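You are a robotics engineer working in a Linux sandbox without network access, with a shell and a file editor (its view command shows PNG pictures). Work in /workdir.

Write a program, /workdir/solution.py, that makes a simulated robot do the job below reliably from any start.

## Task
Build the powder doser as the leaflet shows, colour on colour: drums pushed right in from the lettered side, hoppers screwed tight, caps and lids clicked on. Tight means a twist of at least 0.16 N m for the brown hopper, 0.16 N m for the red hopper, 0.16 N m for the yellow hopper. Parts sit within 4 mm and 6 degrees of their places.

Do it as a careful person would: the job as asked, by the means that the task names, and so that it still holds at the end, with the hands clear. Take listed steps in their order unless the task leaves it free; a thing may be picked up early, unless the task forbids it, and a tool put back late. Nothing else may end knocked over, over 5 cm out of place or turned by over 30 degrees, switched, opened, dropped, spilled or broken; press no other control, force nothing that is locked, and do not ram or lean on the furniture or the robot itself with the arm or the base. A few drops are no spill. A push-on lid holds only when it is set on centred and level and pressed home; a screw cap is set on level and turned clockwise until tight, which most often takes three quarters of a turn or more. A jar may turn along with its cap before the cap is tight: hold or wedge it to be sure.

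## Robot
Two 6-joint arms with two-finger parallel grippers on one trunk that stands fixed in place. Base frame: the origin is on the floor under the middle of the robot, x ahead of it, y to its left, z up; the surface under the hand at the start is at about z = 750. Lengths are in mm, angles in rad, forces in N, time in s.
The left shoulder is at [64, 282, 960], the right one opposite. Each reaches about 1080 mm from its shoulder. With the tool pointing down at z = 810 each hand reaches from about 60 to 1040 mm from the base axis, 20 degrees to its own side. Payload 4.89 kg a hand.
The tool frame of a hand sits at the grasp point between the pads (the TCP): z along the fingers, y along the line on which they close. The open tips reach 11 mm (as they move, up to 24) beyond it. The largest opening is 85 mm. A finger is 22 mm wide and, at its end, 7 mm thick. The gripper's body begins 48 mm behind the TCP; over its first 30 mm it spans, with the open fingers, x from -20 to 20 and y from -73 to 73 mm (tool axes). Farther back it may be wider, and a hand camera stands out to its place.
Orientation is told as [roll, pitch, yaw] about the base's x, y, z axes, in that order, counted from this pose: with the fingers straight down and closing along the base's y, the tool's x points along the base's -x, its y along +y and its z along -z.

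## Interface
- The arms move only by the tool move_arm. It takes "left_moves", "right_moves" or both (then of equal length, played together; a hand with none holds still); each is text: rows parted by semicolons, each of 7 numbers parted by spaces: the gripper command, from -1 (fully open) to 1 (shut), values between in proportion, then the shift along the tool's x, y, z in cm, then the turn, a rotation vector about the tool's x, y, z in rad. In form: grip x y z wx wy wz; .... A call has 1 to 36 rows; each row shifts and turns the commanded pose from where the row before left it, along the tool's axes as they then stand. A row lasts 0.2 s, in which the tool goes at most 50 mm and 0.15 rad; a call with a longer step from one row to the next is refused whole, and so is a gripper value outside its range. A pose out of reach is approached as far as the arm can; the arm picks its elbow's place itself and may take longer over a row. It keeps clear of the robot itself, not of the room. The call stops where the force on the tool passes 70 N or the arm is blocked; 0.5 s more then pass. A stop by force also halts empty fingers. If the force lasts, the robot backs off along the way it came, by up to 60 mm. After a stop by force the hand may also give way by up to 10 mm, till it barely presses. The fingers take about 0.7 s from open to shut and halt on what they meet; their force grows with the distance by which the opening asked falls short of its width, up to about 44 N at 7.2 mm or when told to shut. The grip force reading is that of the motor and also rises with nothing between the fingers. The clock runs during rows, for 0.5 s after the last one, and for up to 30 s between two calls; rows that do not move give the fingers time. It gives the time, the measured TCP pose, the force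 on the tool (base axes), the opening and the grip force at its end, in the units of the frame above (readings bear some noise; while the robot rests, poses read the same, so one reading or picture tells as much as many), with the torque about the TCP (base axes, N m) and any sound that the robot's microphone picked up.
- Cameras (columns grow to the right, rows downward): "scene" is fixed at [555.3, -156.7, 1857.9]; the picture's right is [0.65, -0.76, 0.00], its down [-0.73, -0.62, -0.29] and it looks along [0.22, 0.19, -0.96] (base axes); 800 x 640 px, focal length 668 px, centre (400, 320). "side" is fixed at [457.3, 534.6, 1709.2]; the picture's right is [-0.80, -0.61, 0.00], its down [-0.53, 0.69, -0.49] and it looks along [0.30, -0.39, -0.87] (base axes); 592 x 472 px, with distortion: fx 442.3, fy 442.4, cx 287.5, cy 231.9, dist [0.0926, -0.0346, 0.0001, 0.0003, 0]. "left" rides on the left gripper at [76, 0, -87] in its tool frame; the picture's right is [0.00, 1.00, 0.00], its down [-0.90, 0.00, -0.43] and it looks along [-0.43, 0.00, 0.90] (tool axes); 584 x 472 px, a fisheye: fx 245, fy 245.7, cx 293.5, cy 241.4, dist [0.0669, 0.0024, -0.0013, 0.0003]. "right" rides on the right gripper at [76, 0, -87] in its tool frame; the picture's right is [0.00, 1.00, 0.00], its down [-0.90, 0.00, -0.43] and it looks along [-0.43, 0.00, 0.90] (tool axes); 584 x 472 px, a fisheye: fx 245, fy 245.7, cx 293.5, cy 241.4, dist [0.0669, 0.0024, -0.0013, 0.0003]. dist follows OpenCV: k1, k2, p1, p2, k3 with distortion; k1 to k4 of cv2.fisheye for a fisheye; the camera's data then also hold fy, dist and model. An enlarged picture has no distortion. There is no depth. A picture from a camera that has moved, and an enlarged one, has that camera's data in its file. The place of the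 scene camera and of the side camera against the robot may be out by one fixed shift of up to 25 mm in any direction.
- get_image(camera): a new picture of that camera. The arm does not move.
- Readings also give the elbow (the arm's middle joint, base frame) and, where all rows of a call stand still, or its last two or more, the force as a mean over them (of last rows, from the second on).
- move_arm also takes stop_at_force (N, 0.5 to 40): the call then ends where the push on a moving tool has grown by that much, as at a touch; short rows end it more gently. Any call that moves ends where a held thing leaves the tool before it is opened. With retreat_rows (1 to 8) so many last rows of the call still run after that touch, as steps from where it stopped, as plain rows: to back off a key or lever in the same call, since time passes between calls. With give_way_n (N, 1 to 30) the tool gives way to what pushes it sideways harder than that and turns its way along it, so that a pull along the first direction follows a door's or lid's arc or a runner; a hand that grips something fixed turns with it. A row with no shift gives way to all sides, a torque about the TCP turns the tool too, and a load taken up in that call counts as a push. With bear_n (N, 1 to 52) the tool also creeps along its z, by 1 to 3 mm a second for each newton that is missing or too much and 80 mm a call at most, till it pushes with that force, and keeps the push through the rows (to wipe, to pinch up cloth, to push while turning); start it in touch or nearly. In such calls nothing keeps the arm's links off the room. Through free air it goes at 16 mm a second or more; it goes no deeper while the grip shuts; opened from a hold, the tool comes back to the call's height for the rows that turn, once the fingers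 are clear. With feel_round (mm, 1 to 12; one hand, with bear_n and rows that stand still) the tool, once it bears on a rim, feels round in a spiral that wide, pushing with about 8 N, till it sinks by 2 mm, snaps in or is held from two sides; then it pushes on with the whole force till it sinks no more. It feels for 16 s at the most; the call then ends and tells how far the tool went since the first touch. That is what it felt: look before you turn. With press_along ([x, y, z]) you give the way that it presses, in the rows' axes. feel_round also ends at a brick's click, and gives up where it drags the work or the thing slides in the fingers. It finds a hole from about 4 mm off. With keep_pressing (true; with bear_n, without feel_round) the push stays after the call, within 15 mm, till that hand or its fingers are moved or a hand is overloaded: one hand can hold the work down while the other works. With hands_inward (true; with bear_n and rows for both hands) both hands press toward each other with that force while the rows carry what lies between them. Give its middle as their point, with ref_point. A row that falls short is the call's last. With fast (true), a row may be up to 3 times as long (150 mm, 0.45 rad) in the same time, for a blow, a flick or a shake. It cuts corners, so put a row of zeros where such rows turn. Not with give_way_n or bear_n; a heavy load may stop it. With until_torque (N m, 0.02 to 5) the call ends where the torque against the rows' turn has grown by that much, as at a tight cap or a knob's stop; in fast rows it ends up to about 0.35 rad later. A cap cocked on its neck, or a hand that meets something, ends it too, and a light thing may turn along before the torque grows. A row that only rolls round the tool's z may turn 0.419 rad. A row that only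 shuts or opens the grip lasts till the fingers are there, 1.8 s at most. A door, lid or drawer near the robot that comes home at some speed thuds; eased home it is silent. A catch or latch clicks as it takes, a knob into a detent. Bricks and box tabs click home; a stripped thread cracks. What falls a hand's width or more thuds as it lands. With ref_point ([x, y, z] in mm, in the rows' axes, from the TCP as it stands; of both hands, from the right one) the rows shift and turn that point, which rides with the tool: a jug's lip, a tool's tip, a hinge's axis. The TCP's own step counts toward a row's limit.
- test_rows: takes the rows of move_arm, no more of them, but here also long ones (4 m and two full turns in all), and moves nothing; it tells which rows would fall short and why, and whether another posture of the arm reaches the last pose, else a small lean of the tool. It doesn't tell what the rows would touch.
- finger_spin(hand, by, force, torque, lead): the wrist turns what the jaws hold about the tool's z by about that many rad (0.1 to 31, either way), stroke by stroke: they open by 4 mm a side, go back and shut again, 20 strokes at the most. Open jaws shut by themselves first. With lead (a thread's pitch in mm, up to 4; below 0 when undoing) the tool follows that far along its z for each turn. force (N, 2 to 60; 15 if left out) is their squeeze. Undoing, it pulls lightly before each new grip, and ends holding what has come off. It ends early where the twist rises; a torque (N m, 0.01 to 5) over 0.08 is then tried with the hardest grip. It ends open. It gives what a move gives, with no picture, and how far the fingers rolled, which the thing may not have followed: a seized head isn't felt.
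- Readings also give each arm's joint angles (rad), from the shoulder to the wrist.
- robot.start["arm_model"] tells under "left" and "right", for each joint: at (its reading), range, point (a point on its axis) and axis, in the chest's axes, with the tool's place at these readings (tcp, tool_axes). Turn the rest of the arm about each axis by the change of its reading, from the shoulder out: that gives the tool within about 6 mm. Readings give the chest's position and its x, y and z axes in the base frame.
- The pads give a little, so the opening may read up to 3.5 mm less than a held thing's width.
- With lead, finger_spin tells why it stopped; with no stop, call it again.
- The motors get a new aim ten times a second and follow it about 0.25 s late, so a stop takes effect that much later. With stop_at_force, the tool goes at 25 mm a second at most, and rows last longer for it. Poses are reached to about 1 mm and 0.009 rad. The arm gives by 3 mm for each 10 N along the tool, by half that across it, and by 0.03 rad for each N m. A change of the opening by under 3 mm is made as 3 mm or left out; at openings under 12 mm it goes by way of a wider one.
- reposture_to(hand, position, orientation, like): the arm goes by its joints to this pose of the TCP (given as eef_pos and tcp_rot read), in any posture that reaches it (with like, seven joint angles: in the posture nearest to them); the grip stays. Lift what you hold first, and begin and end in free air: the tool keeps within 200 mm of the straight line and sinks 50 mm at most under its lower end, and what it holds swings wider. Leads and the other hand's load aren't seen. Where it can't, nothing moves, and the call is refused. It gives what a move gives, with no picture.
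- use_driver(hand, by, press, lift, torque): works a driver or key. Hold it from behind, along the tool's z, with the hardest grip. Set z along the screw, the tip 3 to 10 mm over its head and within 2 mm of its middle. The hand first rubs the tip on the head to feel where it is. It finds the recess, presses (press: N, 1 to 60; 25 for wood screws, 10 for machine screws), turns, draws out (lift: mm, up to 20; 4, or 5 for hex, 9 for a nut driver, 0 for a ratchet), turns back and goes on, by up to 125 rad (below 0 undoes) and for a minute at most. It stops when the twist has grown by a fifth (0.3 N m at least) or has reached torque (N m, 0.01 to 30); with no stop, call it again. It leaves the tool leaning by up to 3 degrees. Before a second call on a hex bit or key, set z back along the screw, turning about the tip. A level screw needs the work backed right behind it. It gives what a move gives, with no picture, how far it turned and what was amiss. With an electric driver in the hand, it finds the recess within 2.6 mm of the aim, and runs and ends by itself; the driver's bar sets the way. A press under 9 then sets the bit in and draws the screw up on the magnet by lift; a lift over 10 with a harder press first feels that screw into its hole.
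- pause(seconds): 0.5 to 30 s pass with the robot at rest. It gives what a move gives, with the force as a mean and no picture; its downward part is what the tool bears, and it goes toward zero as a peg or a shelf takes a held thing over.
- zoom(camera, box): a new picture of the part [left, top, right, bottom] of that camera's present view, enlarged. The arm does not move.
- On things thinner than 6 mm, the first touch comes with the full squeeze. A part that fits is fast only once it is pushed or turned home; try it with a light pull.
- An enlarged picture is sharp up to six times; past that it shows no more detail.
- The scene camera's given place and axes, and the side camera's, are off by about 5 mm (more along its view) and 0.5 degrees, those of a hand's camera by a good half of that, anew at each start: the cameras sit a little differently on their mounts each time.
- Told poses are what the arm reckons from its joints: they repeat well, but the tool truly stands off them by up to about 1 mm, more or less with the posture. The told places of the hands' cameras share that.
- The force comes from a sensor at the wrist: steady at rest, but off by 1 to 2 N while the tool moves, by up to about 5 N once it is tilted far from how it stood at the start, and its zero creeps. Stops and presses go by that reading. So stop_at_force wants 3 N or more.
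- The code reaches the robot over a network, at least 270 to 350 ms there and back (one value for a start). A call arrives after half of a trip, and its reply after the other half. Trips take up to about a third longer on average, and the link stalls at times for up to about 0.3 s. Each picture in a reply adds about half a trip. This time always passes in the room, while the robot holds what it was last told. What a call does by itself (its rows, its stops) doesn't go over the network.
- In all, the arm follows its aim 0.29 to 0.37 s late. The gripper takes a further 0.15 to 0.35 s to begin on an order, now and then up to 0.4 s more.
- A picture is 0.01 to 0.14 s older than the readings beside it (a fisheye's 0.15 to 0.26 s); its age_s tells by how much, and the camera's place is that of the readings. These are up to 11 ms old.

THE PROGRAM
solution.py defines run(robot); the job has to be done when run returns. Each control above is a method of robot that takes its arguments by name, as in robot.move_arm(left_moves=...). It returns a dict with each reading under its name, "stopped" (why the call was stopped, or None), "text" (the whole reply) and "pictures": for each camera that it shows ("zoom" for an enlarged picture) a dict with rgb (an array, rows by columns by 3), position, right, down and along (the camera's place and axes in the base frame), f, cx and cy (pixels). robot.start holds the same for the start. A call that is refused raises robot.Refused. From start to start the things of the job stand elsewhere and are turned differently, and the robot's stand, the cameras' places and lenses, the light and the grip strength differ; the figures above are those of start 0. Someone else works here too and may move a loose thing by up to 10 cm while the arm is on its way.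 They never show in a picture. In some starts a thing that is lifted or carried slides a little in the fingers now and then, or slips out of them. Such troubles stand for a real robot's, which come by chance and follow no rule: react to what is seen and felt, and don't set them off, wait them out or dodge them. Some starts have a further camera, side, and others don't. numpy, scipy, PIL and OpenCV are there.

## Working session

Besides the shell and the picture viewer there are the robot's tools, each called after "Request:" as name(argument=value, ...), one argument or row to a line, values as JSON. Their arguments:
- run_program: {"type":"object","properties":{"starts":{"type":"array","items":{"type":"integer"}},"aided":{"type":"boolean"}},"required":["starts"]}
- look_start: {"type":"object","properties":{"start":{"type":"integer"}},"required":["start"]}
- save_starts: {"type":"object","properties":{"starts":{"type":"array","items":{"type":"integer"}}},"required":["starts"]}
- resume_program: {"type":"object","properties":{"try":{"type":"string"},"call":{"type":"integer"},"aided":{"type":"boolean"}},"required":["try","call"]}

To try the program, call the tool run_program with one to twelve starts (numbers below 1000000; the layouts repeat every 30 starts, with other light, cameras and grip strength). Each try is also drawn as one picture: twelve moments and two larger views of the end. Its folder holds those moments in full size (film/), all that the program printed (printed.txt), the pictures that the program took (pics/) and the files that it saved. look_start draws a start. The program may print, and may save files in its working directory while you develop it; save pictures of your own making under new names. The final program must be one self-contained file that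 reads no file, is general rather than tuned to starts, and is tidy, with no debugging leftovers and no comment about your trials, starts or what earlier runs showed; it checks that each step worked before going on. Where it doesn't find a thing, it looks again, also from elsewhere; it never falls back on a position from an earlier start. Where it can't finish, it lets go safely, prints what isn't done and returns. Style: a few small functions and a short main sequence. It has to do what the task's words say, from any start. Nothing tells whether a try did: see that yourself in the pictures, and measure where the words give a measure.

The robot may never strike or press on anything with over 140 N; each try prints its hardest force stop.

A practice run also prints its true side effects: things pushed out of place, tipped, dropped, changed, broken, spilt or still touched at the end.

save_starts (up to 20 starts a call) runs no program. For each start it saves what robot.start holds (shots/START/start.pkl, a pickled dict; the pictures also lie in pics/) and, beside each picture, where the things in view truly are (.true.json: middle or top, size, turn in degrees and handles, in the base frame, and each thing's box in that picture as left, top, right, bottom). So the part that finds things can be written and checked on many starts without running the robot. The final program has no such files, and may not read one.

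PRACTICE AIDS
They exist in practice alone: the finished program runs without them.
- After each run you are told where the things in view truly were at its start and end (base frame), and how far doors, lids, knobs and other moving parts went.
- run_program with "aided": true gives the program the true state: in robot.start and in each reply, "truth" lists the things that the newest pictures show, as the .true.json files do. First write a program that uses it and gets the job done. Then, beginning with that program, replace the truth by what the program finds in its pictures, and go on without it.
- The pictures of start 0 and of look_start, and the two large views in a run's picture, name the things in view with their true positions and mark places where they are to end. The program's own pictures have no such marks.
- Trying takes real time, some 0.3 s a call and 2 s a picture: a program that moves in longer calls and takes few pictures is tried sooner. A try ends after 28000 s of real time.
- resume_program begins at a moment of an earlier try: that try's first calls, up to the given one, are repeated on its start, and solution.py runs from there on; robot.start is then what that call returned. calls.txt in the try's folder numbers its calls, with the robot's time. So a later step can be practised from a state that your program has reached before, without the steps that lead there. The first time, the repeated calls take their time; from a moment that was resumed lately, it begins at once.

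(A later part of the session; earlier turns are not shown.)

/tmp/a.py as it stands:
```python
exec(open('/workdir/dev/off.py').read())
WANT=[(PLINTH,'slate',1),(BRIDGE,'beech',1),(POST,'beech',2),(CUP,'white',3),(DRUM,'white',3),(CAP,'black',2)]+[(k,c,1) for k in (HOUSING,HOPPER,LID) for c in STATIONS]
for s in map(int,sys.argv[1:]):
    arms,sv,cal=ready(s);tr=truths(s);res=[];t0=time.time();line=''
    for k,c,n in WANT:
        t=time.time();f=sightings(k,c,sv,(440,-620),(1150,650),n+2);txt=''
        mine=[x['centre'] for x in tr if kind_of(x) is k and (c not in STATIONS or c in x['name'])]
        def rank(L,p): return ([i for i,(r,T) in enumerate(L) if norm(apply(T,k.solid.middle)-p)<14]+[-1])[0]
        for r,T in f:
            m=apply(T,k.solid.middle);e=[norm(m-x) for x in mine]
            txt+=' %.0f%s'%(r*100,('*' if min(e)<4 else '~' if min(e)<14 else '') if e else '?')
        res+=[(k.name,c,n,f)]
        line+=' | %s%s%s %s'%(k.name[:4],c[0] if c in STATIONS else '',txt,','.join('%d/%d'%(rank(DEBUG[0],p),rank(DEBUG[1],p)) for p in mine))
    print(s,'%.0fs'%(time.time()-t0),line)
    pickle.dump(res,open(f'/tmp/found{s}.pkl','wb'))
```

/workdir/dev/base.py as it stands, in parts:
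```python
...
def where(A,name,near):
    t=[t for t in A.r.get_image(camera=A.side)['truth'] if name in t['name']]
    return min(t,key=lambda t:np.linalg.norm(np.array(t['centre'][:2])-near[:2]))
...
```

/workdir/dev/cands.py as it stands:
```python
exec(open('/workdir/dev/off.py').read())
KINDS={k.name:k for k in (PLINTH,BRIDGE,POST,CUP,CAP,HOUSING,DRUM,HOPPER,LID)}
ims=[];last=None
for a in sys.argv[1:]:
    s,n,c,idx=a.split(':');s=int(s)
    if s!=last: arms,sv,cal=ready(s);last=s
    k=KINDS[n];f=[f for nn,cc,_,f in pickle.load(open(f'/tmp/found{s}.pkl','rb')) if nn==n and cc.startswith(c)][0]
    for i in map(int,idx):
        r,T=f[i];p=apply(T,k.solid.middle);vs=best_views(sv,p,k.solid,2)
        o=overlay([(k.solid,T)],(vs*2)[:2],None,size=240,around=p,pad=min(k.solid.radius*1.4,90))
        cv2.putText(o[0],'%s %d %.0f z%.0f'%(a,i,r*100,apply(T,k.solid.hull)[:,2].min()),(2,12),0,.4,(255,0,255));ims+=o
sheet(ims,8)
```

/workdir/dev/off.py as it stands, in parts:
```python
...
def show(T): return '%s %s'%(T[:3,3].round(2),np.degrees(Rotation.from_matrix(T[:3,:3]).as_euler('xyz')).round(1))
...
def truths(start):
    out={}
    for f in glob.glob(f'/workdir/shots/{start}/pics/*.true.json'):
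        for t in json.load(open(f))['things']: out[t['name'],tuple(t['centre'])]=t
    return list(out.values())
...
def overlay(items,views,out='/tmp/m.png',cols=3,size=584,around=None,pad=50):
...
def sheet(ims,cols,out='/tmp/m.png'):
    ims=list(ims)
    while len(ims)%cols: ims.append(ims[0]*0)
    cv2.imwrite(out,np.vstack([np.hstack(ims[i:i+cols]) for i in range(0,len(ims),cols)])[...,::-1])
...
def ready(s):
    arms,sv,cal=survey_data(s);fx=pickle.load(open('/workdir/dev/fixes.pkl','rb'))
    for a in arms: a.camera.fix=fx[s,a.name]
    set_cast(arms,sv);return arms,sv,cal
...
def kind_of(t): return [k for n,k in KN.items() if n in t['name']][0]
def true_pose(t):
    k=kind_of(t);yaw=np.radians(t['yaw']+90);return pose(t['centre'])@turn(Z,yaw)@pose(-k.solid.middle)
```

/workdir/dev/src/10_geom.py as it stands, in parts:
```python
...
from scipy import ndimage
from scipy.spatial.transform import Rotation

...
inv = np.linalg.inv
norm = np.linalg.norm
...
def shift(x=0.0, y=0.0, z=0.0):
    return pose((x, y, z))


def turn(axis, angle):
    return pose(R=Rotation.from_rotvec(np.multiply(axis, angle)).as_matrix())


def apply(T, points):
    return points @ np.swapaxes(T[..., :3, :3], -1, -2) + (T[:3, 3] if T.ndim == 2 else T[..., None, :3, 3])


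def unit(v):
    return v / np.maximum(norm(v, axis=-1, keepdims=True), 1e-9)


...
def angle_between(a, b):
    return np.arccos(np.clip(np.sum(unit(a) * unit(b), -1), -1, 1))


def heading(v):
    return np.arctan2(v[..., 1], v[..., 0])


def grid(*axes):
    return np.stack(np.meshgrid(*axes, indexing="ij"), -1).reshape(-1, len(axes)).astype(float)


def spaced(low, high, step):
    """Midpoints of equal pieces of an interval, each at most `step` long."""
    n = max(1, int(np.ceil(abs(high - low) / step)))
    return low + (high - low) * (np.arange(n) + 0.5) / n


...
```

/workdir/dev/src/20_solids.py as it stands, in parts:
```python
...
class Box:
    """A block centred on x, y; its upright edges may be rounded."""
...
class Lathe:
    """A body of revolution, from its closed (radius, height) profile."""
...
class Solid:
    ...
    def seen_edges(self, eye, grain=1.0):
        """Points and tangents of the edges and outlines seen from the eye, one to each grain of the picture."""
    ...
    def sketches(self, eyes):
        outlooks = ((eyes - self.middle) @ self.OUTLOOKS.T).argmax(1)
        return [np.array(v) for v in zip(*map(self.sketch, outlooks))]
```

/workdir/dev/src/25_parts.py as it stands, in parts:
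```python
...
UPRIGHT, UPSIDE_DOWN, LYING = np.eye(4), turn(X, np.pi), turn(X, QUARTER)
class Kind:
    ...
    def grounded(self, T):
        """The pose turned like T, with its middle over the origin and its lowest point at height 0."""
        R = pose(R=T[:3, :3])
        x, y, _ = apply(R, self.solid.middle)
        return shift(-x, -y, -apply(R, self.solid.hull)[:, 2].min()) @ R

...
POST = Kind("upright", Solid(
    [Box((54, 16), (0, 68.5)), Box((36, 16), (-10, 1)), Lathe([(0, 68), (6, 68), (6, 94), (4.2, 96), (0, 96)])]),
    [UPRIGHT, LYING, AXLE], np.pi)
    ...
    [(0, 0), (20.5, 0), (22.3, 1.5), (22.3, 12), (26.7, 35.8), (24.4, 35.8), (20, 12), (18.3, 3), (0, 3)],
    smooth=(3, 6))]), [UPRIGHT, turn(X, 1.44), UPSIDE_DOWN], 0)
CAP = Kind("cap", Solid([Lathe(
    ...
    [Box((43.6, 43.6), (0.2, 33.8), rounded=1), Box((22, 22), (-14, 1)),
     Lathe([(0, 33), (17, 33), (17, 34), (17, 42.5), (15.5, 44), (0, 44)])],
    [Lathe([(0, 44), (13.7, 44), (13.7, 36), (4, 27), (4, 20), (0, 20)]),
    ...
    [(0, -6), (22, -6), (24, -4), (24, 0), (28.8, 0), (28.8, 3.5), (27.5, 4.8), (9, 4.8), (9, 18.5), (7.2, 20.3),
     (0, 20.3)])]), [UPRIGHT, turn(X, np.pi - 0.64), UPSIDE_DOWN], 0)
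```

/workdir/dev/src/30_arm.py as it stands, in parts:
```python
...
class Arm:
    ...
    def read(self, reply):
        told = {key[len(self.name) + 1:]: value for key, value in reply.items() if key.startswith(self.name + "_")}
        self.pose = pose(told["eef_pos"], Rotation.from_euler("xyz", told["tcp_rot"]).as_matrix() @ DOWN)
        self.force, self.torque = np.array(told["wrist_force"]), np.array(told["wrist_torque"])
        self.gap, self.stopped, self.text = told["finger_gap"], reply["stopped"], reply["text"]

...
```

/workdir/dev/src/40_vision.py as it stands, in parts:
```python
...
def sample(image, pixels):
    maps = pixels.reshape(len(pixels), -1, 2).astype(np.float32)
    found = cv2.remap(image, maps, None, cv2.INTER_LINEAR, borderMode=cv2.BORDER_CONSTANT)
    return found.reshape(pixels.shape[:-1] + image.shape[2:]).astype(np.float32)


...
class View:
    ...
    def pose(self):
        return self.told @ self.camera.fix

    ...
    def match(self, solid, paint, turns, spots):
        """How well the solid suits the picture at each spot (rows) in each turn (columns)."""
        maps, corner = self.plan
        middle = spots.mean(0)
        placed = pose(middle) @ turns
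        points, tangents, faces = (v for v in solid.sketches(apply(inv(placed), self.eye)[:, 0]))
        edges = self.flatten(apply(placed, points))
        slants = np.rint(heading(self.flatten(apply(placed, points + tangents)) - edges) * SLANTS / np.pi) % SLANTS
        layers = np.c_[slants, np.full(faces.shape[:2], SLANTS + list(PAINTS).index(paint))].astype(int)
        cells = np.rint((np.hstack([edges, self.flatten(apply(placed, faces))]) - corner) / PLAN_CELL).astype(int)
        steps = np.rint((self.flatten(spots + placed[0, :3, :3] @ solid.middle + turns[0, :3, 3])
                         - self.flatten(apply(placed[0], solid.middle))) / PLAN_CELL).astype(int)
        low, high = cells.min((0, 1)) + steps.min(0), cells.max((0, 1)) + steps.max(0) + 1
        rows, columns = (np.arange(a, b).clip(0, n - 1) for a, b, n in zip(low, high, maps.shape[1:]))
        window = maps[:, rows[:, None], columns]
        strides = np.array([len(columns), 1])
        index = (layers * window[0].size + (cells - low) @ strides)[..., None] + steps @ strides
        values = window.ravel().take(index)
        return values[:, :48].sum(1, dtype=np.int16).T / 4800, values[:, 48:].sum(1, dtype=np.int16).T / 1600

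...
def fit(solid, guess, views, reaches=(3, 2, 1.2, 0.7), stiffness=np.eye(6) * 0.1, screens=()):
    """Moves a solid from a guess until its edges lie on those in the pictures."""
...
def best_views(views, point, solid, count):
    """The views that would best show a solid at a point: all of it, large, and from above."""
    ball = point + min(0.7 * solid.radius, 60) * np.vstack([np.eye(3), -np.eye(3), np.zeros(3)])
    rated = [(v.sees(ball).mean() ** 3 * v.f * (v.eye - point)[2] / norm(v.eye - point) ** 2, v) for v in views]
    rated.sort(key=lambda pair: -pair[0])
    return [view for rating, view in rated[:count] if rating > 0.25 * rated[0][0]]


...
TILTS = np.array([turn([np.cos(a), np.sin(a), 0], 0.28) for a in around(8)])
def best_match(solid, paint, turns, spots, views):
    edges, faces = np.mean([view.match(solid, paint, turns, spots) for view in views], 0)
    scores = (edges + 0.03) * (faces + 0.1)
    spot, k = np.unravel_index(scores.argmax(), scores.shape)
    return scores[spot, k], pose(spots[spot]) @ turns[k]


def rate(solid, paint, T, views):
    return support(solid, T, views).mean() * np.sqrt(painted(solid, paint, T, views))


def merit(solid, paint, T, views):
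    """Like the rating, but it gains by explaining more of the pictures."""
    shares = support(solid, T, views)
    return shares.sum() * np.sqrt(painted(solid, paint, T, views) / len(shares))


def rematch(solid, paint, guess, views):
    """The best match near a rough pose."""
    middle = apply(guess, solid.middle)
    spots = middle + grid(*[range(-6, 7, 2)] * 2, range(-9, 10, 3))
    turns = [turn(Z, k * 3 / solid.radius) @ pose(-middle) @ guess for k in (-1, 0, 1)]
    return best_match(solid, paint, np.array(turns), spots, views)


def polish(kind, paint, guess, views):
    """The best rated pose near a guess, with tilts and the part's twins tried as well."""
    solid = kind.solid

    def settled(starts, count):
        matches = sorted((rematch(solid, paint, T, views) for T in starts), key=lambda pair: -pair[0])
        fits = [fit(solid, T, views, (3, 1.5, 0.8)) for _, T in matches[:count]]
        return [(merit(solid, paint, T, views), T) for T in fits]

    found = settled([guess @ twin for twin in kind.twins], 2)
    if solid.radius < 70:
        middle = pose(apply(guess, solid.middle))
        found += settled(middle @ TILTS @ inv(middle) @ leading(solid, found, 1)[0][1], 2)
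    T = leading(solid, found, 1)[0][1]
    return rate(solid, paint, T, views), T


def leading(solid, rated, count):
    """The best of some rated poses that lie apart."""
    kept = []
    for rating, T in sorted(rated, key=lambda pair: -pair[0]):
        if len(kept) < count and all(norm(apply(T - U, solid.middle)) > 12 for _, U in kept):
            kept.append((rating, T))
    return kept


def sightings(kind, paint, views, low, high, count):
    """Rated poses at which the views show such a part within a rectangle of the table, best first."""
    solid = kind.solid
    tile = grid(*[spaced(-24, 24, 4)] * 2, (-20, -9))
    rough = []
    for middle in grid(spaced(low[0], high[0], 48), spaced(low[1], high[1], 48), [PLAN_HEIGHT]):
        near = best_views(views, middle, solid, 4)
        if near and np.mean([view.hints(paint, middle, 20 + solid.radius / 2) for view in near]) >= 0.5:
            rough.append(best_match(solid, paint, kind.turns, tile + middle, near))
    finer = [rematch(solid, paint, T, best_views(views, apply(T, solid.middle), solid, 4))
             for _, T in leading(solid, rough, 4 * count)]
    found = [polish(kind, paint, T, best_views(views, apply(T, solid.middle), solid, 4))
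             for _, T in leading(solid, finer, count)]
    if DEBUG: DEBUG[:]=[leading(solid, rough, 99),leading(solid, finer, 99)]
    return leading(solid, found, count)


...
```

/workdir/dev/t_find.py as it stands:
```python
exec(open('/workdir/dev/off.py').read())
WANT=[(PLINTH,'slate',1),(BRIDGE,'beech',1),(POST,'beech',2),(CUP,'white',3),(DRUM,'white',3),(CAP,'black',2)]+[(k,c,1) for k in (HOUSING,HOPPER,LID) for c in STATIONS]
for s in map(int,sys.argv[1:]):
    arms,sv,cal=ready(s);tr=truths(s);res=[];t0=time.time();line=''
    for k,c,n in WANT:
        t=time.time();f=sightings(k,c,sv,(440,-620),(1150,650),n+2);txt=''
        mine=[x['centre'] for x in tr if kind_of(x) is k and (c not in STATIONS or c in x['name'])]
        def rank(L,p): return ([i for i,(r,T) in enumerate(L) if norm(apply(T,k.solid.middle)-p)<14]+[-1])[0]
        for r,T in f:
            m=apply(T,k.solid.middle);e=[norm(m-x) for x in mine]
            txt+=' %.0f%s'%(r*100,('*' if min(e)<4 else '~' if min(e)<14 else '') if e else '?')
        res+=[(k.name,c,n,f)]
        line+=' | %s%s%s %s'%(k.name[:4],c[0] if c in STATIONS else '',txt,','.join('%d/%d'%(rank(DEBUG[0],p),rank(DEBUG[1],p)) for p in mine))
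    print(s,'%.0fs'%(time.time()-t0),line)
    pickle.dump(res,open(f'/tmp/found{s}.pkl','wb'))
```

```bash
cd /workdir; python3 - <<'EOF'
p='dev/src/25_parts.py';s=open(p).read()
s=s.replace("Box((36, 16), (-10, 1))","Box((36, 16), (-10, 0))")
s=s.replace("Lathe([(0, 33), (17, 33), (17, 34), (17, 42.5), (15.5, 44), (0, 44)])]","Lathe([(0, 33), (17, 33), (17, 34), (17, 42.5), (15.5, 44), (0, 44)], smooth=(4,))]")
s=s.replace("     (0, 20.3)])])","     (0, 20.3)], smooth=(6,))])")
open(p,'w').write(s)
EOF
export OMP_NUM_THREADS=1 OPENBLAS_NUM_THREADS=1; python3 /tmp/a.py 12 1 2 4 8 > /tmp/o1 2>&1 & python3 /tmp/a.py 0 9 13 14 19 > /tmp/o2 2>&1; wait; cat /tmp/o1 /tmp/o2 | sed 's/| plin.*| upri/upri/'
```

```text
12 32s  upri 47* 24 20 19 5/0,-1/4 | cup 52* 52* 51* 27 23 1/1,2/2,0/0 | drum 62* 34* 27~ 26 23 0/0,-1/-1,2/1 | cap 45* 43* 28 23 7/1,0/0 | housb 38* 17 16 0/0 | housr 42* 20 0/0 | housy 48* 21 15 0/0 | hoppb 39* 16 -1/0 | hoppr 37? 18? 14?  | hoppy 44? 17?  | lidb 51? 20?  | lidr 56? 21? 21?  | lidy 62? 23? 19? 
1 31s  upri 58* 58* 32 17 2/1,0/0 | cup 60* 54* 53* 29 28 2/2,1/1,0/0 | drum 72* 41 37* 31 31* 5/4,0/0,9/2 | cap 50* 49* 34 33 0/0,1/1 | housb 26~ 23 20 0/0 | housr 49* 21 12 0/0 | housy 56* 21 14 0/0 | hoppb 18 17 12 2/3 | hoppr 25? 19? 16?  | hoppy 37? 23? 18?  | lidb 60? 23? 20?  | lidr 63? 23?  | lidy 72? 26? 20? 
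2 30s  upri 53* 50* 17 1/0,2/1 | cup 60* 56* 44* 25 25 0/1,2/2,1/0 | drum 66* 33* 31 9 8 15/1,30/-1,5/0 | cap 48* 46* 32 30 1/2,0/0 | housb 45* 25 18 0/0 | housr 27~ 21 0/0 | housy 44* 0/0 | hoppb 39* 16 1/0 | hoppr 35? 18? 14?  | hoppy 41? 15?  | lidb 56? 21? 16?  | lidr 60? 22? 21?  | lidy 62? 22? 20? 
4 26s  upri 54* 54* 24 23 0/1,2/0 | cup 63* 63* 52* 26 23 0/0,2/2,1/1 | drum 73* 72* 35 12 10 15/0,16/1,23/-1 | cap 59* 48* 30 21 1/2,0/0 | housb 31* 23 22 0/0 | housr 43* 14 0/0 | housy 52* 21 14 0/0 | hoppb 41* 18 10 4/0 | hoppr 18? 15? 13?  | hoppy 42? 17?  | lidb 57? 19? 15?  | lidr 58? 24? 22?  | lidy 68? 25? 19? 
8 30s  upri 57* 50* 21 21 0/0,2/1 | cup 58* 58* 57* 22 0/0,2/1,1/2 | drum 37* 35 29* 28 25 3/2,-1/-1,0/0 | cap 50* 49* 31 28 1/0,0/1 | housb 39* 15 13 0/0 | housr 46* 21 0/0 | housy 56* 22 20 0/0 | hoppb 41* 12 0/0 | hoppr 37? 16? 15?  | hoppy 19? 18? 17?  | lidb 50? 19? 14?  | lidr 62? 22? 17?  | lidy 66? 28? 21? 
0 31s  upri 51* 50* 27 22 0/1,1/0 | cup 51* 48* 24 23 23 0/0,28/-1,1/1 | drum 60* 34* 34 31 23 20/-1,5/0,7/2 | cap 45* 44* 35 28 0/0,5/2 | housb 36* 23 18 0/0 | housr 40* 20 16 0/0 | housy 47* 20 16 0/0 | hoppb 37* 15 2/0 | hoppr 26? 16? 14?  | hoppy 18? 15? 14?  | lidb 52? 18? 17?  | lidr 53? 22? 17?  | lidy 65? 23? 14? 
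9 30s  upri 55* 48* 25 1/1,0/0 | cup 60* 59* 57* 25 24 1/1,0/0,2/2 | drum 68* 60* 33 26 22 2/0,3/1,20/-1 | cap 55* 32* 31 28 0/0,1/1 | housb 44* 22 18 0/0 | housr 43* 21 0/0 | housy 41* 17 14 0/0 | hoppb 20 18 16 5/5 | hoppr 22? 17? 17?  | hoppy 36? 15?  | lidb 60? 22? 22?  | lidr 58? 21? 19?  | lidy 61? 23? 19? 
13 29s  upri 54* 48* 23 20 0/0,1/1 | cup 58* 56* 52* 23 22 0/2,2/0,1/1 | drum 67* 56* 30* 26 23 7/0,1/1,14/2 | cap 50* 25 24 24 0/0,5/4 | housb 42* 17 0/0 | housr 45* 16 9 0/0 | housy 39* 11 10 0/0 | hoppb 39* 16 1/0 | hoppr 23? 16?  | hoppy 26? 14? 9?  | lidb 58? 21? 19?  | lidr 59? 19? 14?  | lidy 42? 19? 15? 
14 27s  upri 55* 51* 20 19 3/1,0/0 | cup 59* 55* 54* 26 21 0/0,2/2,1/1 | drum 72* 64* 35* 24 19 8/0,3/1,7/2 | cap 47* 42* 27 26 0/0,3/2 | housb 24~ 15 14 0/0 | housr 45* 24 13 0/0 | housy 47* 19 0/0 | hoppb 40* 17 12 1/0 | hoppr 37? 17? 15?  | hoppy 44? 15? 14?  | lidb 32? 19? 16?  | lidr 62? 25? 20?  | lidy 63? 21? 17? 
19 27s  upri 51* 47* 21~ 2/0,0/1 | cup 57* 50* 45* 25 25 1/1,2/0,0/2 | drum 36 21 11 10 9 -1/-1,25/-1,48/-1 | cap 48* 44* 32 26 0/0,1/1 | housb 40* 18 15 0/0 | housr 29* 19 13 0/0 | housy 55* 19 14 0/0 | hoppb 36* 15 15 1/0 | hoppr 15? 15? 12?  | hoppy 35? 20? 18?  | lidb 51? 18? 15?  | lidr 55? 21?  | lidy 70? 24? 23? 
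```

```bash
cd /workdir; cat > /tmp/b.py <<'EOF'
exec(open('/workdir/dev/off.py').read())
for s in (19,):
    arms,sv,cal=ready(s);k=DRUM
    sightings(k,'white',sv,(440,-620),(1150,650),1)
    print([(round(float(r),2),apply(T,k.solid.middle).round().tolist()) for r,T in DEBUG[0][:24:2]])
    for t in truths(s):
        if kind_of(t) is not k: continue
        T=true_pose(t);p=apply(T,k.solid.middle);vs=best_views(sv,p,k.solid,4)
        r,T=polish(k,'white',T@turn(Y,.09),vs);p=apply(T,k.solid.middle)
        g=grid(*[spaced(-24, 24, 4)] * 2, (750,761))+[p[0],p[1],0]
        print(show(T),round(r,2),'exact %.2f'%best_match(k.solid,'white',np.array([pose(-p)@T]),p[None],vs)[0],'spots %.2f'%best_match(k.solid,'white',np.array([k.grounded(T)]),g,vs)[0],'all %.2f'%best_match(k.solid,'white',k.turns,g,vs)[0],show(best_match(k.solid,'white',k.turns,g,vs)[1]))
    print(len(k.turns))
    ims=[]
    for r,T in DEBUG[0][:24:3]:
        p=apply(T,k.solid.middle);ims+=overlay([(k.solid,T)],best_views(sv,p,k.solid,1),None,size=240,around=p,pad=50)
    sheet(ims,8)
EOF
python3 /tmp/b.py
```

```text
[(0.48, [478.0, 1.0, 773.0]), (0.44, [478.0, 84.0, 773.0]), (0.41, [478.0, -69.0, 762.0]), (0.37, [1046.0, -226.0, 762.0]), (0.36, [478.0, 213.0, 762.0]), (0.36, [478.0, -104.0, 773.0]), (0.34, [478.0, 346.0, 762.0]), (0.33, [478.0, 636.0, 773.0]), (0.33, [478.0, -159.0, 773.0]), (0.33, [1097.0, -543.0, 773.0]), (0.32, [1038.0, 127.0, 762.0]), (0.31, [1061.0, -257.0, 787.0])]
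[765.74 214.9  773.19] [-139.9    4.6  121.7] 0.59 exact 0.63 spots 0.46 all 0.31 [764.84 229.61 774.11] [-0.   5.2 23.2]
[ 674.9  -279.92  762.49] [135.7   5.2  70.7] 0.66 exact 0.56 spots 0.55 all 0.26 [ 680.31 -264.19  777.  ] [162.6 -90.    0. ]
[ 677.83 -369.78  762.26] [120.    5.2  80.4] 0.68 exact 0.69 spots 0.59 all 0.26 [ 673.55 -377.61  777.  ] [-162.6  -90.     0. ]
62<sys>:0: UserWarning: Gimbal lock detected. Setting third angle to zero since it is not possible to uniquely determine all angles.
```

View /tmp/m.png

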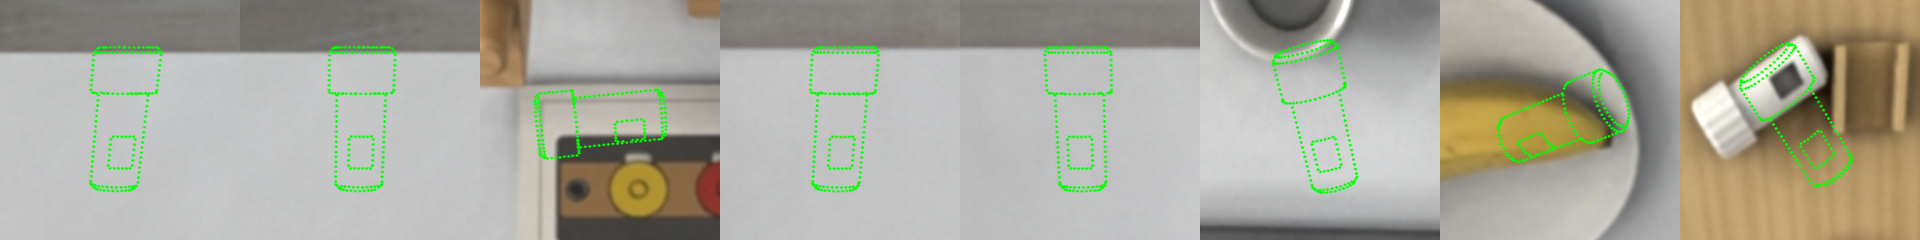

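```bash
cd /workdir; cat > /tmp/b.py <<'EOF'
exec(open('/workdir/dev/off.py').read())
M=DRUM.solid
for e in ([0,0,500],[0,0,-500],[-100,50,500]):
    p,t,f=M.sketches(np.array([e])+M.middle);print(np.histogram(p[0,:,0],[-17,-13,-1,1,15,29,34,38])[0],len(M.seen_edges(e+M.middle,4)[0]),np.histogram(M.seen_edges(e+M.middle,1)[0][:,0],[-17,-13,-1,1,15,29,34,38])[0],f[0,:,0].round())
print(M.low,M.high,M.cells.shape,len(M.edges[0]),np.unique(M.curve_id,return_counts=True))
EOF
python3 /tmp/b.py
```

```text
[ 9  3  7  6 16  2  5] 56 [41 12 30 14 38  4 33] [-16. -13. -10. -10.  -6.  -3.   1.   5.   9.  13.  17.  20.  24.  28.  32.  35.]
[11  4 10  8  7  2  6] 44 [40 12 30 14 14  4 32] [-16. -13. -10. -10.  -6.  -3.   1.   5.   9.  13.  17.  20.  24.  28.  32.  35.]
[14  4  3  6 15  0  6] 62 [54 12 22 14 38  4 32] [-16. -16. -16. -16. -13. -10.  -6.  -3.  -3.   5.   9.  17.  20.  24.  28.  32.]
[-17.   -14.2  -14.16] [37.7  14.2  14.16] (111, 58, 58) 236 (array([ 0,  1,  2,  3,  4,  5,  6,  7,  8,  9, 10, 11]), array([37, 42, 42, 32, 32, 27,  3,  3,  6,  3,  3,  6]))
```

```bash
cd /workdir; sed -i 's/points, tangents, faces = (v for v in solid.sketches(apply(inv(placed), self.eye)\[:, 0\]))/points, tangents, faces = solid.sketches(apply(inv(placed), self.eye[None])[:, 0])/' dev/src/40_vision.py
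export OMP_NUM_THREADS=1 OPENBLAS_NUM_THREADS=1; python3 /tmp/a.py 12 1 2 4 8 > /tmp/o1 2>&1 & python3 /tmp/a.py 0 9 13 14 19 > /tmp/o2 2>&1; wait; cat /tmp/o1 /tmp/o2 | sed 's/| plin.*| upri/upri/'
```

```text
12 34s  upri 51* 50* 39 38 0/1,1/0 | cup 53* 51* 34 30~ 24 1/1,2/2,0/0 | drum 67* 64* 61* 41 31 1/2,0/0,2/1 | cap 43* 43* 31 22 4/0,0/1 | housb 38* 19 16 0/0 | housr 42* 19 16 0/0 | housy 48* 24 17 0/0 | hoppb 38* 17 0/0 | hoppr 37? 18?  | hoppy 44? 19?  | lidb 52? 21? 18?  | lidr 56? 26? 23?  | lidy 62? 24? 23? 
1 26s  upri 58* 58* 38 29 1/1,0/0 | cup 60* 54* 53* 35 29 2/2,1/1,0/0 | drum 72* 68* 61* 40 31 2/0,1/1,0/2 | cap 51* 50* 35 29 0/0,1/1 | housb 27~ 22 21 0/0 | housr 48* 19 16 0/0 | housy 56* 20 19 0/0 | hoppb 37* 20 0/0 | hoppr 44? 19? 15?  | hoppy 36? 20? 20?  | lidb 60? 24? 22?  | lidr 63? 22?  | lidy 72? 25? 22? 
2 26s  upri 52* 50* 41 33 0/1,1/0 | cup 60* 56* 45* 34 33 0/1,2/2,1/0 | drum 76* 71* 66* 39 23 1/1,0/0,2/2 | cap 48* 45* 32 30 2/2,0/0 | housb 47* 22 16 0/0 | housr 42* 21 0/0 | housy 44* 17 0/0 | hoppb 40* 0/0 | hoppr 35? 14?  | hoppy 41? 15?  | lidb 56? 20? 16?  | lidr 60? 24? 22?  | lidy 61? 20? 
4 24s  upri 54* 53* 39 38 1/1,0/0 | cup 63* 62* 52* 36 32 0/0,2/2,1/1 | drum 73* 72* 69* 38 33 0/0,1/2,2/1 | cap 59* 47* 34 33 1/3,0/0 | housb 33* 19 19 0/0 | housr 32~ 21 20 0/0 | housy 53* 20 15 0/0 | hoppb 43* 21 19 1/1 | hoppr 40? 19?  | hoppy 42? 19?  | lidb 57? 19?  | lidr 58? 24? 23?  | lidy 69? 23? 21? 
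8 25s  upri 57* 50* 39 36 0/0,1/1 | cup 59* 58* 56* 31 30 0/0,2/1,1/2 | drum 72* 65* 41 34 34 1/6,0/1,2/0 | cap 50* 49* 29 26 1/0,0/1 | housb 40* 16 0/0 | housr 45* 17 17 0/0 | housy 51* 24 21 0/0 | hoppb 41* 11 0/0 | hoppr 37? 15?  | hoppy 43? 20? 19?  | lidb 49? 19?  | lidr 62? 21?  | lidy 66? 28? 26? 
0 34s  upri 51* 51* 37 34 0/0,1/1 | cup 52* 50* 34~ 30 30 0/0,2/2,1/1 | drum 70* 61* 56* 37 32 2/1,1/0,0/2 | cap 44* 43* 32 31 0/0,5/3 | housb 31* 23 15 0/0 | housr 40* 16 0/0 | housy 47* 18 18 0/0 | hoppb 37* 14 0/0 | hoppr 26? 16? 15?  | hoppy 41? 17?  | lidb 52? 17? 16?  | lidr 52? 24? 22?  | lidy 66? 27? 23? 
9 27s  upri 55* 48* 41 30 0/0,1/1 | cup 60* 59* 56* 31 28 1/1,0/0,2/2 | drum 66* 59* 33 30 29 0/0,5/5,1/1 | cap 54* 48* 28 27 1/0,0/1 | housb 45* 22 21 0/0 | housr 28~ 21 18 0/0 | housy 41* 18 16 0/0 | hoppb 41* 20 0/0 | hoppr 22? 18? 15?  | hoppy 36? 14?  | lidb 60? 23? 22?  | lidr 58? 22? 21?  | lidy 61? 22? 18? 
13 26s  upri 54* 48* 36 34 0/1,1/0 | cup 58* 56* 51* 28 28 0/2,2/0,1/1 | drum 67* 63* 58* 36 34 0/0,2/2,1/1 | cap 50* 32* 27 26 0/0,3/3 | housb 42* 19 0/0 | housr 47* 19~ 16 0/0 | housy 39* 12 11 0/0 | hoppb 39* 16 0/0 | hoppr 23? 16? 11?  | hoppy 26? 15? 10?  | lidb 58? 20? 19?  | lidr 59? 20?  | lidy 42? 19? 15? 
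14 26s  upri 55* 51* 32 29 5/1,0/0 | cup 58* 55* 54* 30 29 0/0,2/2,1/1 | drum 72* 70* 64* 37 27 0/0,2/2,1/1 | cap 47* 42* 28 24 0/0,1/1 | housb 27~ 17 13 0/0 | housr 45* 24 18 0/0 | housy 47* 17 15 0/-1 | hoppb 42* 16 0/0 | hoppr 30? 20?  | hoppy 44? 15? 15?  | lidb 32? 21?  | lidr 62? 20? 13?  | lidy 64? 21? 17? 
19 24s  upri 53* 47* 38 1/0,0/1 | cup 57* 51* 44* 33 23 1/1,2/0,0/2 | drum 68* 67* 58* 40 36 2/1,1/2,0/0 | cap 50* 44* 32 32 0/0,1/1 | housb 40* 17 0/0 | housr 46* 20 0/0 | housy 55* 23 0/0 | hoppb 36* 15 0/0 | hoppr 30? 16?  | hoppy 37? 20? 19?  | lidb 52? 17? 14?  | lidr 55? 23? 23?  | lidy 70? 23? 23? 
```

```bash
cd /workdir; python3 dev/cands.py 12:cup::3 1:housing:b:0 4:housing:r:0 4:housing:b:0 8:drum::234 0:cup::2 0:hopper:r:0 9:drum::23 9:housing:r:0 13:cap::1 13:hopper:r:0 13:hopper:y:0 13:lid:y:0 14:housing:b:0 14:lid:b:0 14:hopper:r:0 19:hopper:r:0 19:upright::2 19:drum::3 2>/dev/null; python3 - <<'EOF'
import json,glob
for s in (8,9):
    print([(t['centre'],t['yaw'],t['tilt']) for t in json.load(open(f'/workdir/shots/{s}/pics/000_scene.true.json'))['things'] if 'drum' in t['name']])
EOF
```

```text
[([537.0, 470.0, 762.0], 111.0, 142), ([555.0, -180.0, 762.0], -165.0, 122), ([655.0, -245.0, 776.0], -90.0, 0)]
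[([666.0, 285.0, 772.0], 133.0, 5), ([608.0, -187.0, 768.0], 83.0, 21), ([655.0, -295.0, 776.0], -90.0, 0)]
```

View /tmp/m.png

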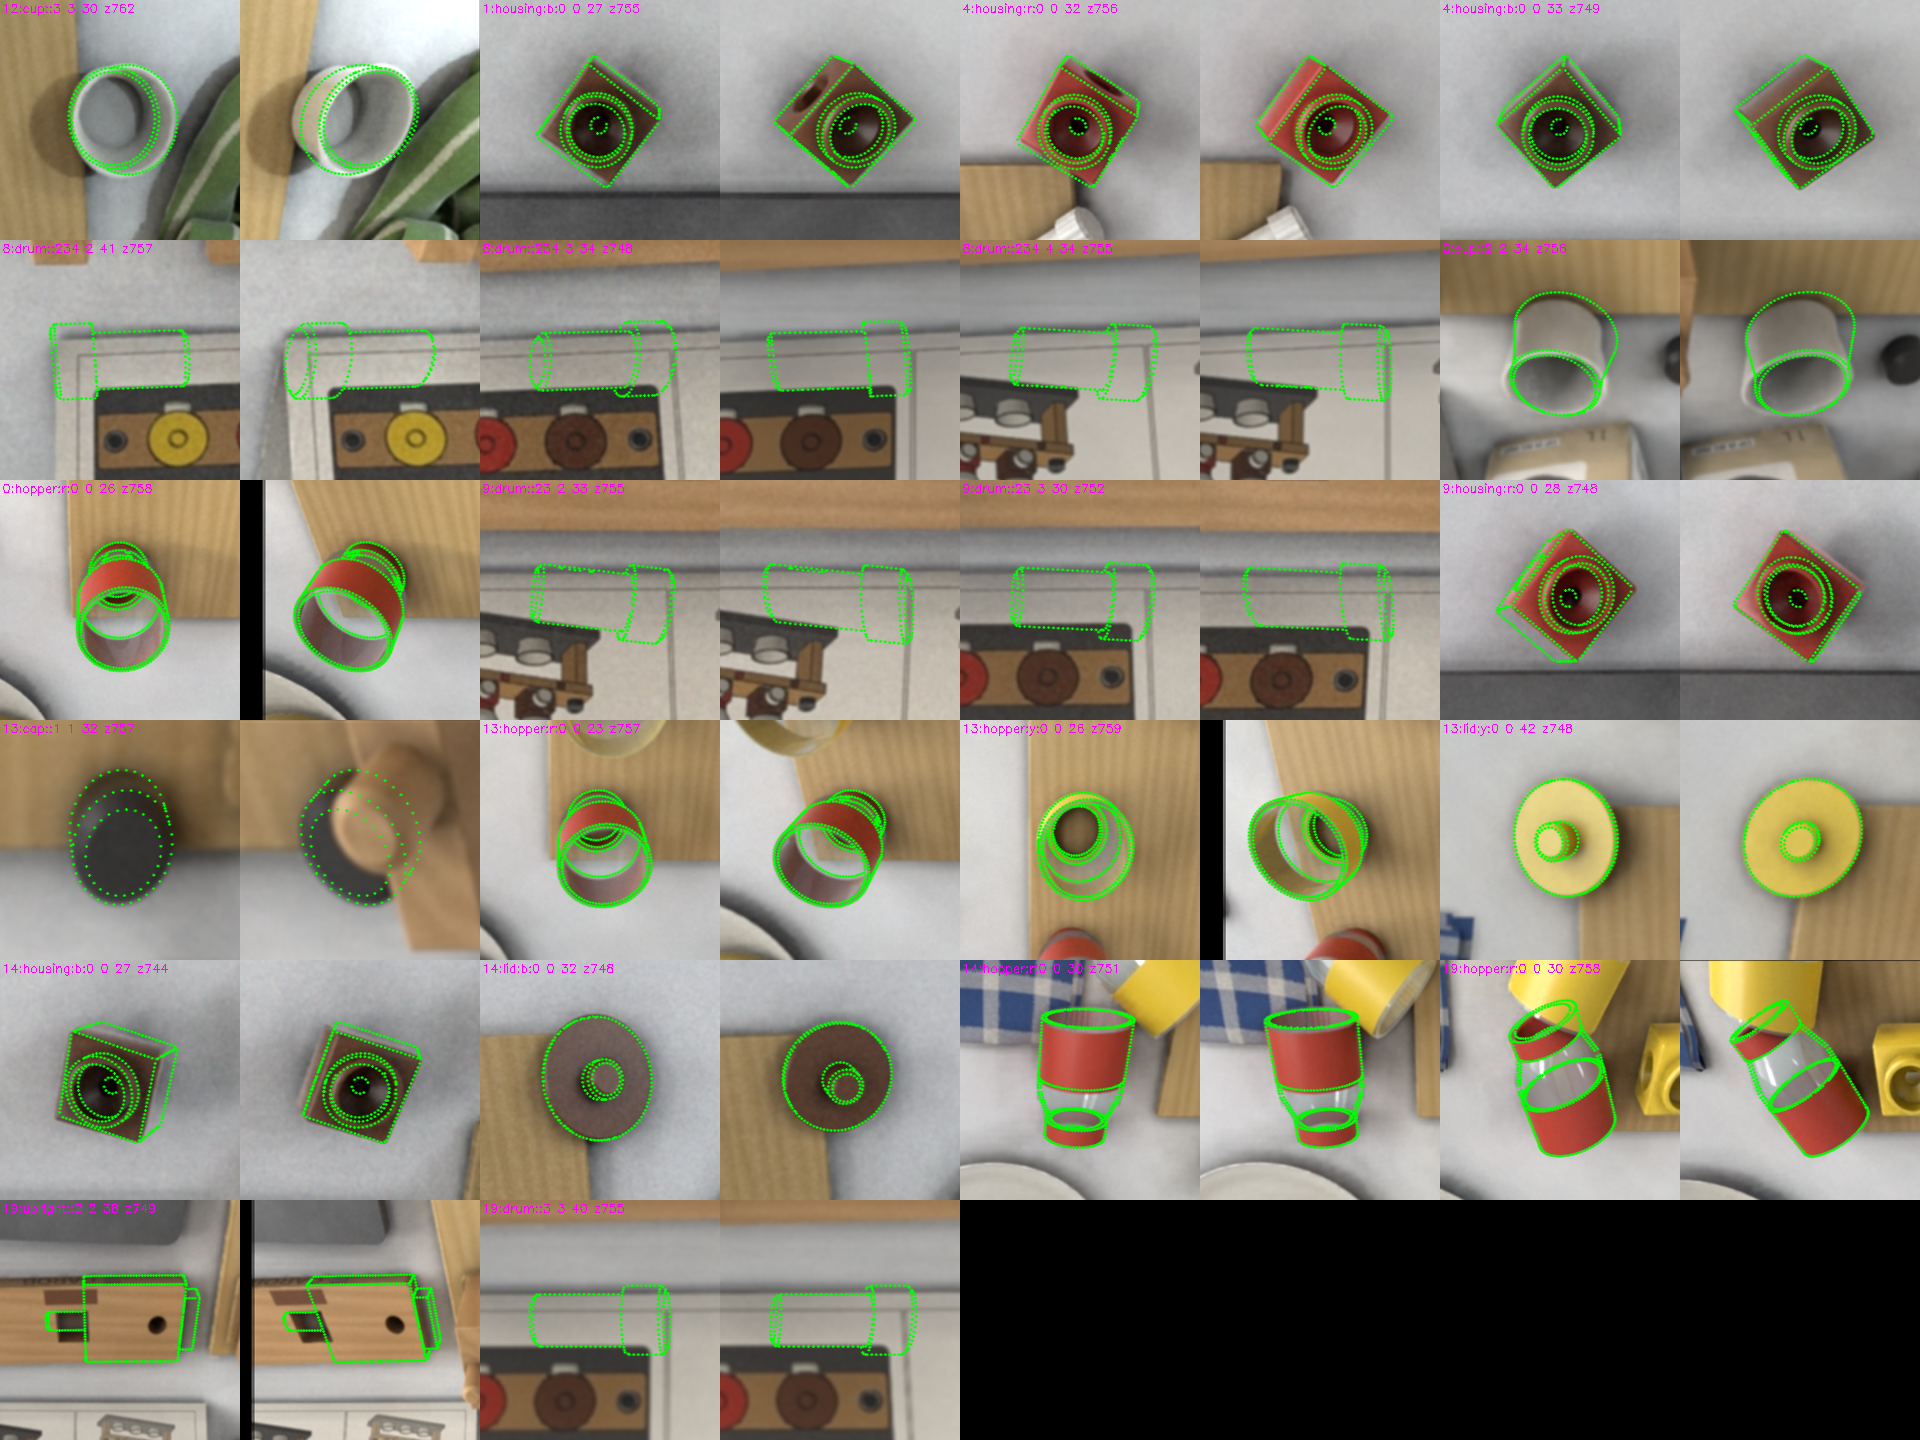

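```bash
cd /workdir; python3 - <<'EOF'
p='dev/src/40_vision.py';s=open(p).read()
a=s.index('def polish');b=s.index('def leading')
s=s[:a]+'''def polish(kind, paint, guess, views, rounds=3):
    """The best pose near a guess and its rating; tries the part's twins, tilts and other heights too."""
    solid = kind.solid

    def likeliest(starts, count):
        return [T for _, T in sorted((rematch(solid, paint, T, views) for T in starts), key=lambda m: -m[0])[:count]]

    def best_fit(starts):
        fits = [fit(solid, T, views, (3, 1.5, 0.8)) for T in starts]
        return max(((merit(solid, paint, T, views), T) for T in fits), key=lambda pair: pair[0])

    best, T = best_fit([guess] + likeliest([guess @ twin for twin in kind.twins], 1))
    for _ in range(rounds):
        middle = pose(apply(T, solid.middle))
        level = min(kind.turns, key=lambda rest: norm(rest[2, :3] - T[2, :3]))
        starts = [shift(z=dz) @ middle @ swing(T[2, :3] @ T[:3, :3].T, level[2, :3] @ T[:3, :3].T) @ inv(middle) @ T
                  for dz in (-5, 5)]
        starts += likeliest([T @ twin for twin in kind.twins[1:]], 2)
        if solid.radius < 70:
            starts += likeliest([middle @ tilt @ inv(middle) @ U for tilt in TILTS for U in [T] + starts[2:3]], 3)
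        score, found = best_fit(starts)
        if score > best:
            T = found
        if score < 1.03 * best:
            break
        best = score
    return rate(solid, paint, T, views), T


'''+s[b:]
s=s.replace("swing(T[2, :3] @ T[:3, :3].T, level[2, :3] @ T[:3, :3].T)","swing(T[:3, :3] @ level[2, :3], Z)")
s=s.replace('''    found = [polish(kind, paint, T, best_views(views, apply(T, solid.middle), solid, 4))
             for _, T in leading(solid, finer, count)]
''','''    found = leading(solid, finer, 3 * count)
    for rounds, keep in ((0, count + 1), (3, count + 1)):
        found = leading(solid, [polish(kind, paint, T, best_views(views, apply(T, solid.middle), solid, 4), rounds)
                                for _, T in found], keep)
''').replace("leading(solid, rough, 4 * count)","leading(solid, rough, 6 * count)").replace("    return leading(solid, found, count)\n","    return found\n")
open(p,'w').write(s)
p='dev/src/10_geom.py';s=open(p).read()
s=s.replace('''def heading(v):''','''def swing(a, b):
    """The least turn that takes direction a to direction b."""
    return turn(unit(np.cross(a, b)), angle_between(a, b))


def heading(v):''')
open(p,'w').write(s)
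p='dev/src/25_parts.py';s=open(p).read()
s=s.replace("[UPRIGHT, turn(X, 1.44), UPSIDE_DOWN], 0)","[UPRIGHT, turn(X, 1.44), UPSIDE_DOWN], 0, [UPRIGHT, shift(z=36) @ UPSIDE_DOWN])")
open(p,'w').write(s)
EOF
sed -i 's/(1150,650),n+2)/(1150,650),n)/' /tmp/a.py;  cp /tmp/a.py dev/t_find.py
export OMP_NUM_THREADS=1 OPENBLAS_NUM_THREADS=1; python3 /tmp/a.py 12 1 2 4 8 > /tmp/o1 2>&1 & python3 /tmp/a.py 0 9 13 14 19 > /tmp/o2 2>&1; wait; cat /tmp/o1 /tmp/o2 | sed 's/| plin.*| upri/upri/; s/ [-0-9/,]*\/[-0-9/,]* / /g'
```

```text
12 33s  upri 51* 50* 39 | cup 55* 51* 49* 35 | drum 64* 64* 62* 40 | cap 44* 43* 31 | housb 40* 20 | housr 42* 19 | housy 48* 22 | hoppb 38* 17 | hoppr 37? 19?  | hoppy 45? 17?  | lidb 53? 21?  | lidr 56? 25?  | lidy 62? 23? 
1 33s  upri 59* 59* 40 | cup 60* 53* 53* 35 | drum 72* 68* 62* 41 | cap 51* 50* 36 | housb 34* 22 | housr 47* 20 | housy 56* 19 | hoppb 36* 21 | hoppr 43? 20?  | hoppy 37? 20?  | lidb 60? 21?  | lidr 63? 23?  | lidy 72? 26? 
2 34s  upri 51* 51* 41 | cup 59* 56* 45* 35 | drum 78* 71* 66* 40 | cap 48* 46* 30 | housb 45* 24 | housr 44* 20 | housy 43* 19 | hoppb 39* 17 | hoppr 35? 14?  | hoppy 41? 16?  | lidb 57? 22?  | lidr 60? 23?  | lidy 61? 19? 
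4 34s  upri 54* 53* 42 | cup 64* 63* 52* 35 | drum 73* 73* 70* 40 | cap 59* 49* 34 | housb 35* 22 | housr 47* 20 | housy 52* 21 | hoppb 43* 21 | hoppr 40? 20?  | hoppy 42? 21?  | lidb 57? 20?  | lidr 58? 24?  | lidy 69? 24? 
8 37s  upri 57* 50* 39 | cup 59* 58* 56* 32 | drum 72* 70* 64* 39 | cap 50* 50* 28 | housb 39* 17 | housr 45* 17 | housy 53* 23 | hoppb 40* 12 | hoppr 37? 16?  | hoppy 44? 23?  | lidb 49? 20?  | lidr 62? 23?  | lidy 66? 28? 
0 35s  upri 51* 50* 39 | cup 55* 53* 51* 30 | drum 69* 62* 57* 39 | cap 44* 44* 31 | housb 37* 23 | housr 41* 18 | housy 48* 20 | hoppb 37* 15 | hoppr 26? 17?  | hoppy 40? 18?  | lidb 52? 17?  | lidr 52? 25?  | lidy 66? 25? 
9 33s  upri 55* 48* 41 | cup 60* 59* 56* 30 | drum 66* 60* 60* 35 | cap 54* 49* 29 | housb 43* 22 | housr 43* 21 | housy 41* 20 | hoppb 42* 20 | hoppr 23? 18?  | hoppy 36? 15?  | lidb 60? 24?  | lidr 58? 23?  | lidy 60? 23? 
13 34s  upri 54* 49* 37 | cup 58* 57* 54* 31 | drum 66* 63* 58* 35 | cap 50* 32* 27 | housb 42* 20 | housr 46* 16 | housy 39* 12 | hoppb 40* 17 | hoppr 23? 16?  | hoppy 27? 15?  | lidb 58? 22?  | lidr 59? 21?  | lidy 42? 20? 
14 34s  upri 55* 51* 37 | cup 59* 56* 54* 30 | drum 72* 68* 63* 35 | cap 48* 42* 28 | housb 40* 15 | housr 45* 23 | housy 48* 18 | hoppb 42* 17 | hoppr 38? 21?  | hoppy 44? 15?  | lidb 42? 21?  | lidr 62? 22?  | lidy 64? 22? 
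19 36s  upri 53* 47* 39 | cup 57* 52* 45* 33 | drum 67* 67* 58* 39 | cap 49* 44* 33 | housb 40* 18 | housr 46* 21 | housy 55* 25 | hoppb 36* 16 | hoppr 30? 16?  | hoppy 37? 19?  | lidb 52? 19?  | lidr 55? 22?  | lidy 70? 25? 
```

```bash
cd /workdir
cat > dev/src/45_stereo.py <<'EOF'
def grain(view):
    """A small copy of a view that keeps only its local contrast, and the power of that."""
    small = cv2.resize(view.image, None, fx=0.25, fy=0.25, interpolation=cv2.INTER_AREA) / view.white
    logs = np.log(small + 0.15).astype(np.float32)
    detail = logs - cv2.GaussianBlur(logs, (0, 0), 2.0)
    power = cv2.blur(np.sum(detail ** 2, -1), (5, 5)) + 0.0008
    return np.dstack([detail, power]) * cv2.erode(view.free, np.ones((17, 17)), borderValue=1)[2::4, 2::4, None]


def stereo(views):
    """Points on whatever stands on the table, where several views agree on them."""
    grains = {view: grain(view) for view in views}
    heights = np.arange(TABLE - 40, TABLE + 300, 5.0)
    lens = {v: np.array([[v.f, 0, v.centre[0] - 1.5], [0, v.f, v.centre[1] - 1.5], [0, 0, 4]]) @ inv(v.pose)[:3]
            for v in views}
    clouds = []
    for view, own in grains.items():
        size = own.shape[1::-1]
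        others = sorted(views, key=lambda other: norm(other.eye - view.eye))[1:6]
        scores = []
        for z in heights:
            plane = np.array([[1, 0, 0], [0, 1, 0], [0, 0, z], [0, 0, 1]])
            alike = []
            for other in others:
                seen = cv2.warpPerspective(grains[other], lens[view] @ plane @ inv(lens[other] @ plane), size)
                product = cv2.blur(cv2.transform(own * seen, np.array([[2.0, 2, 2, 0]])), (5, 5))
                alike.append(product / (own[..., 3] + seen[..., 3] + 1e-4))
            scores.append(np.sort(alike, 0)[-3:].mean(0))
        scores = np.array(scores)
        level, best = scores.argmax(0), scores.max(0)
        rival = np.where(np.abs(np.arange(len(heights))[:, None, None] - level) > 3, scores, 0).max(0)
        rows, columns = np.nonzero((best > 0.45) & (best > rival + 0.12))
        rays = np.c_[(np.c_[columns, rows] * 4 + 1.5 - view.centre) / view.f, np.ones(len(rows))] @ view.pose[:3, :3].T
        clouds.append(view.eye + rays * ((heights[level[rows, columns]] - view.eye[2]) / rays[:, 2])[:, None])
    points = np.vstack(clouds)
    votes = sum(np.isfinite(cKDTree(cloud).query(points, distance_upper_bound=6)[0]) for cloud in clouds if len(cloud))
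    return points[votes >= 3]


EOF
sed -i 's/from scipy.spatial.transform import Rotation/from scipy.spatial import cKDTree\nfrom scipy.spatial.transform import Rotation/' dev/src/10_geom.py
cat >> dev/off.py <<'EOF'
def paint_heights(H):
    v=np.interp(H,[748,762,790,860,1030],[0,50,120,190,255]).astype(np.uint8)
    return cv2.applyColorMap(v,cv2.COLORMAP_TURBO)[::-1,::-1,::-1].copy()
EOF
cat > /tmp/b.py <<'EOF'
exec(open('/workdir/dev/off.py').read())
ims=[]
for s in (0,12,14,19):
    arms,sv,cal=ready(s);t=time.time();P=stereo(sv);print(time.time()-t,len(P))
    H=np.full((300,470),740.);ij=((P[:,:2]-[380,-700])/3).astype(int);ok=(ij>=0).all(1)&(ij<H.shape).all(1)
    np.maximum.at(H,tuple(ij[ok].T),P[ok,2]);im=paint_heights(H);im[(H==740)[::-1,::-1]]=0;ims.append(cv2.resize(im,None,fx=2,fy=2,interpolation=0))
sheet(ims,2)
EOF
python3 /tmp/b.py
```

```text
8.923859119415283 128913
9.233890771865845 158846
8.964567184448242 168369
8.754899024963379 137919
```

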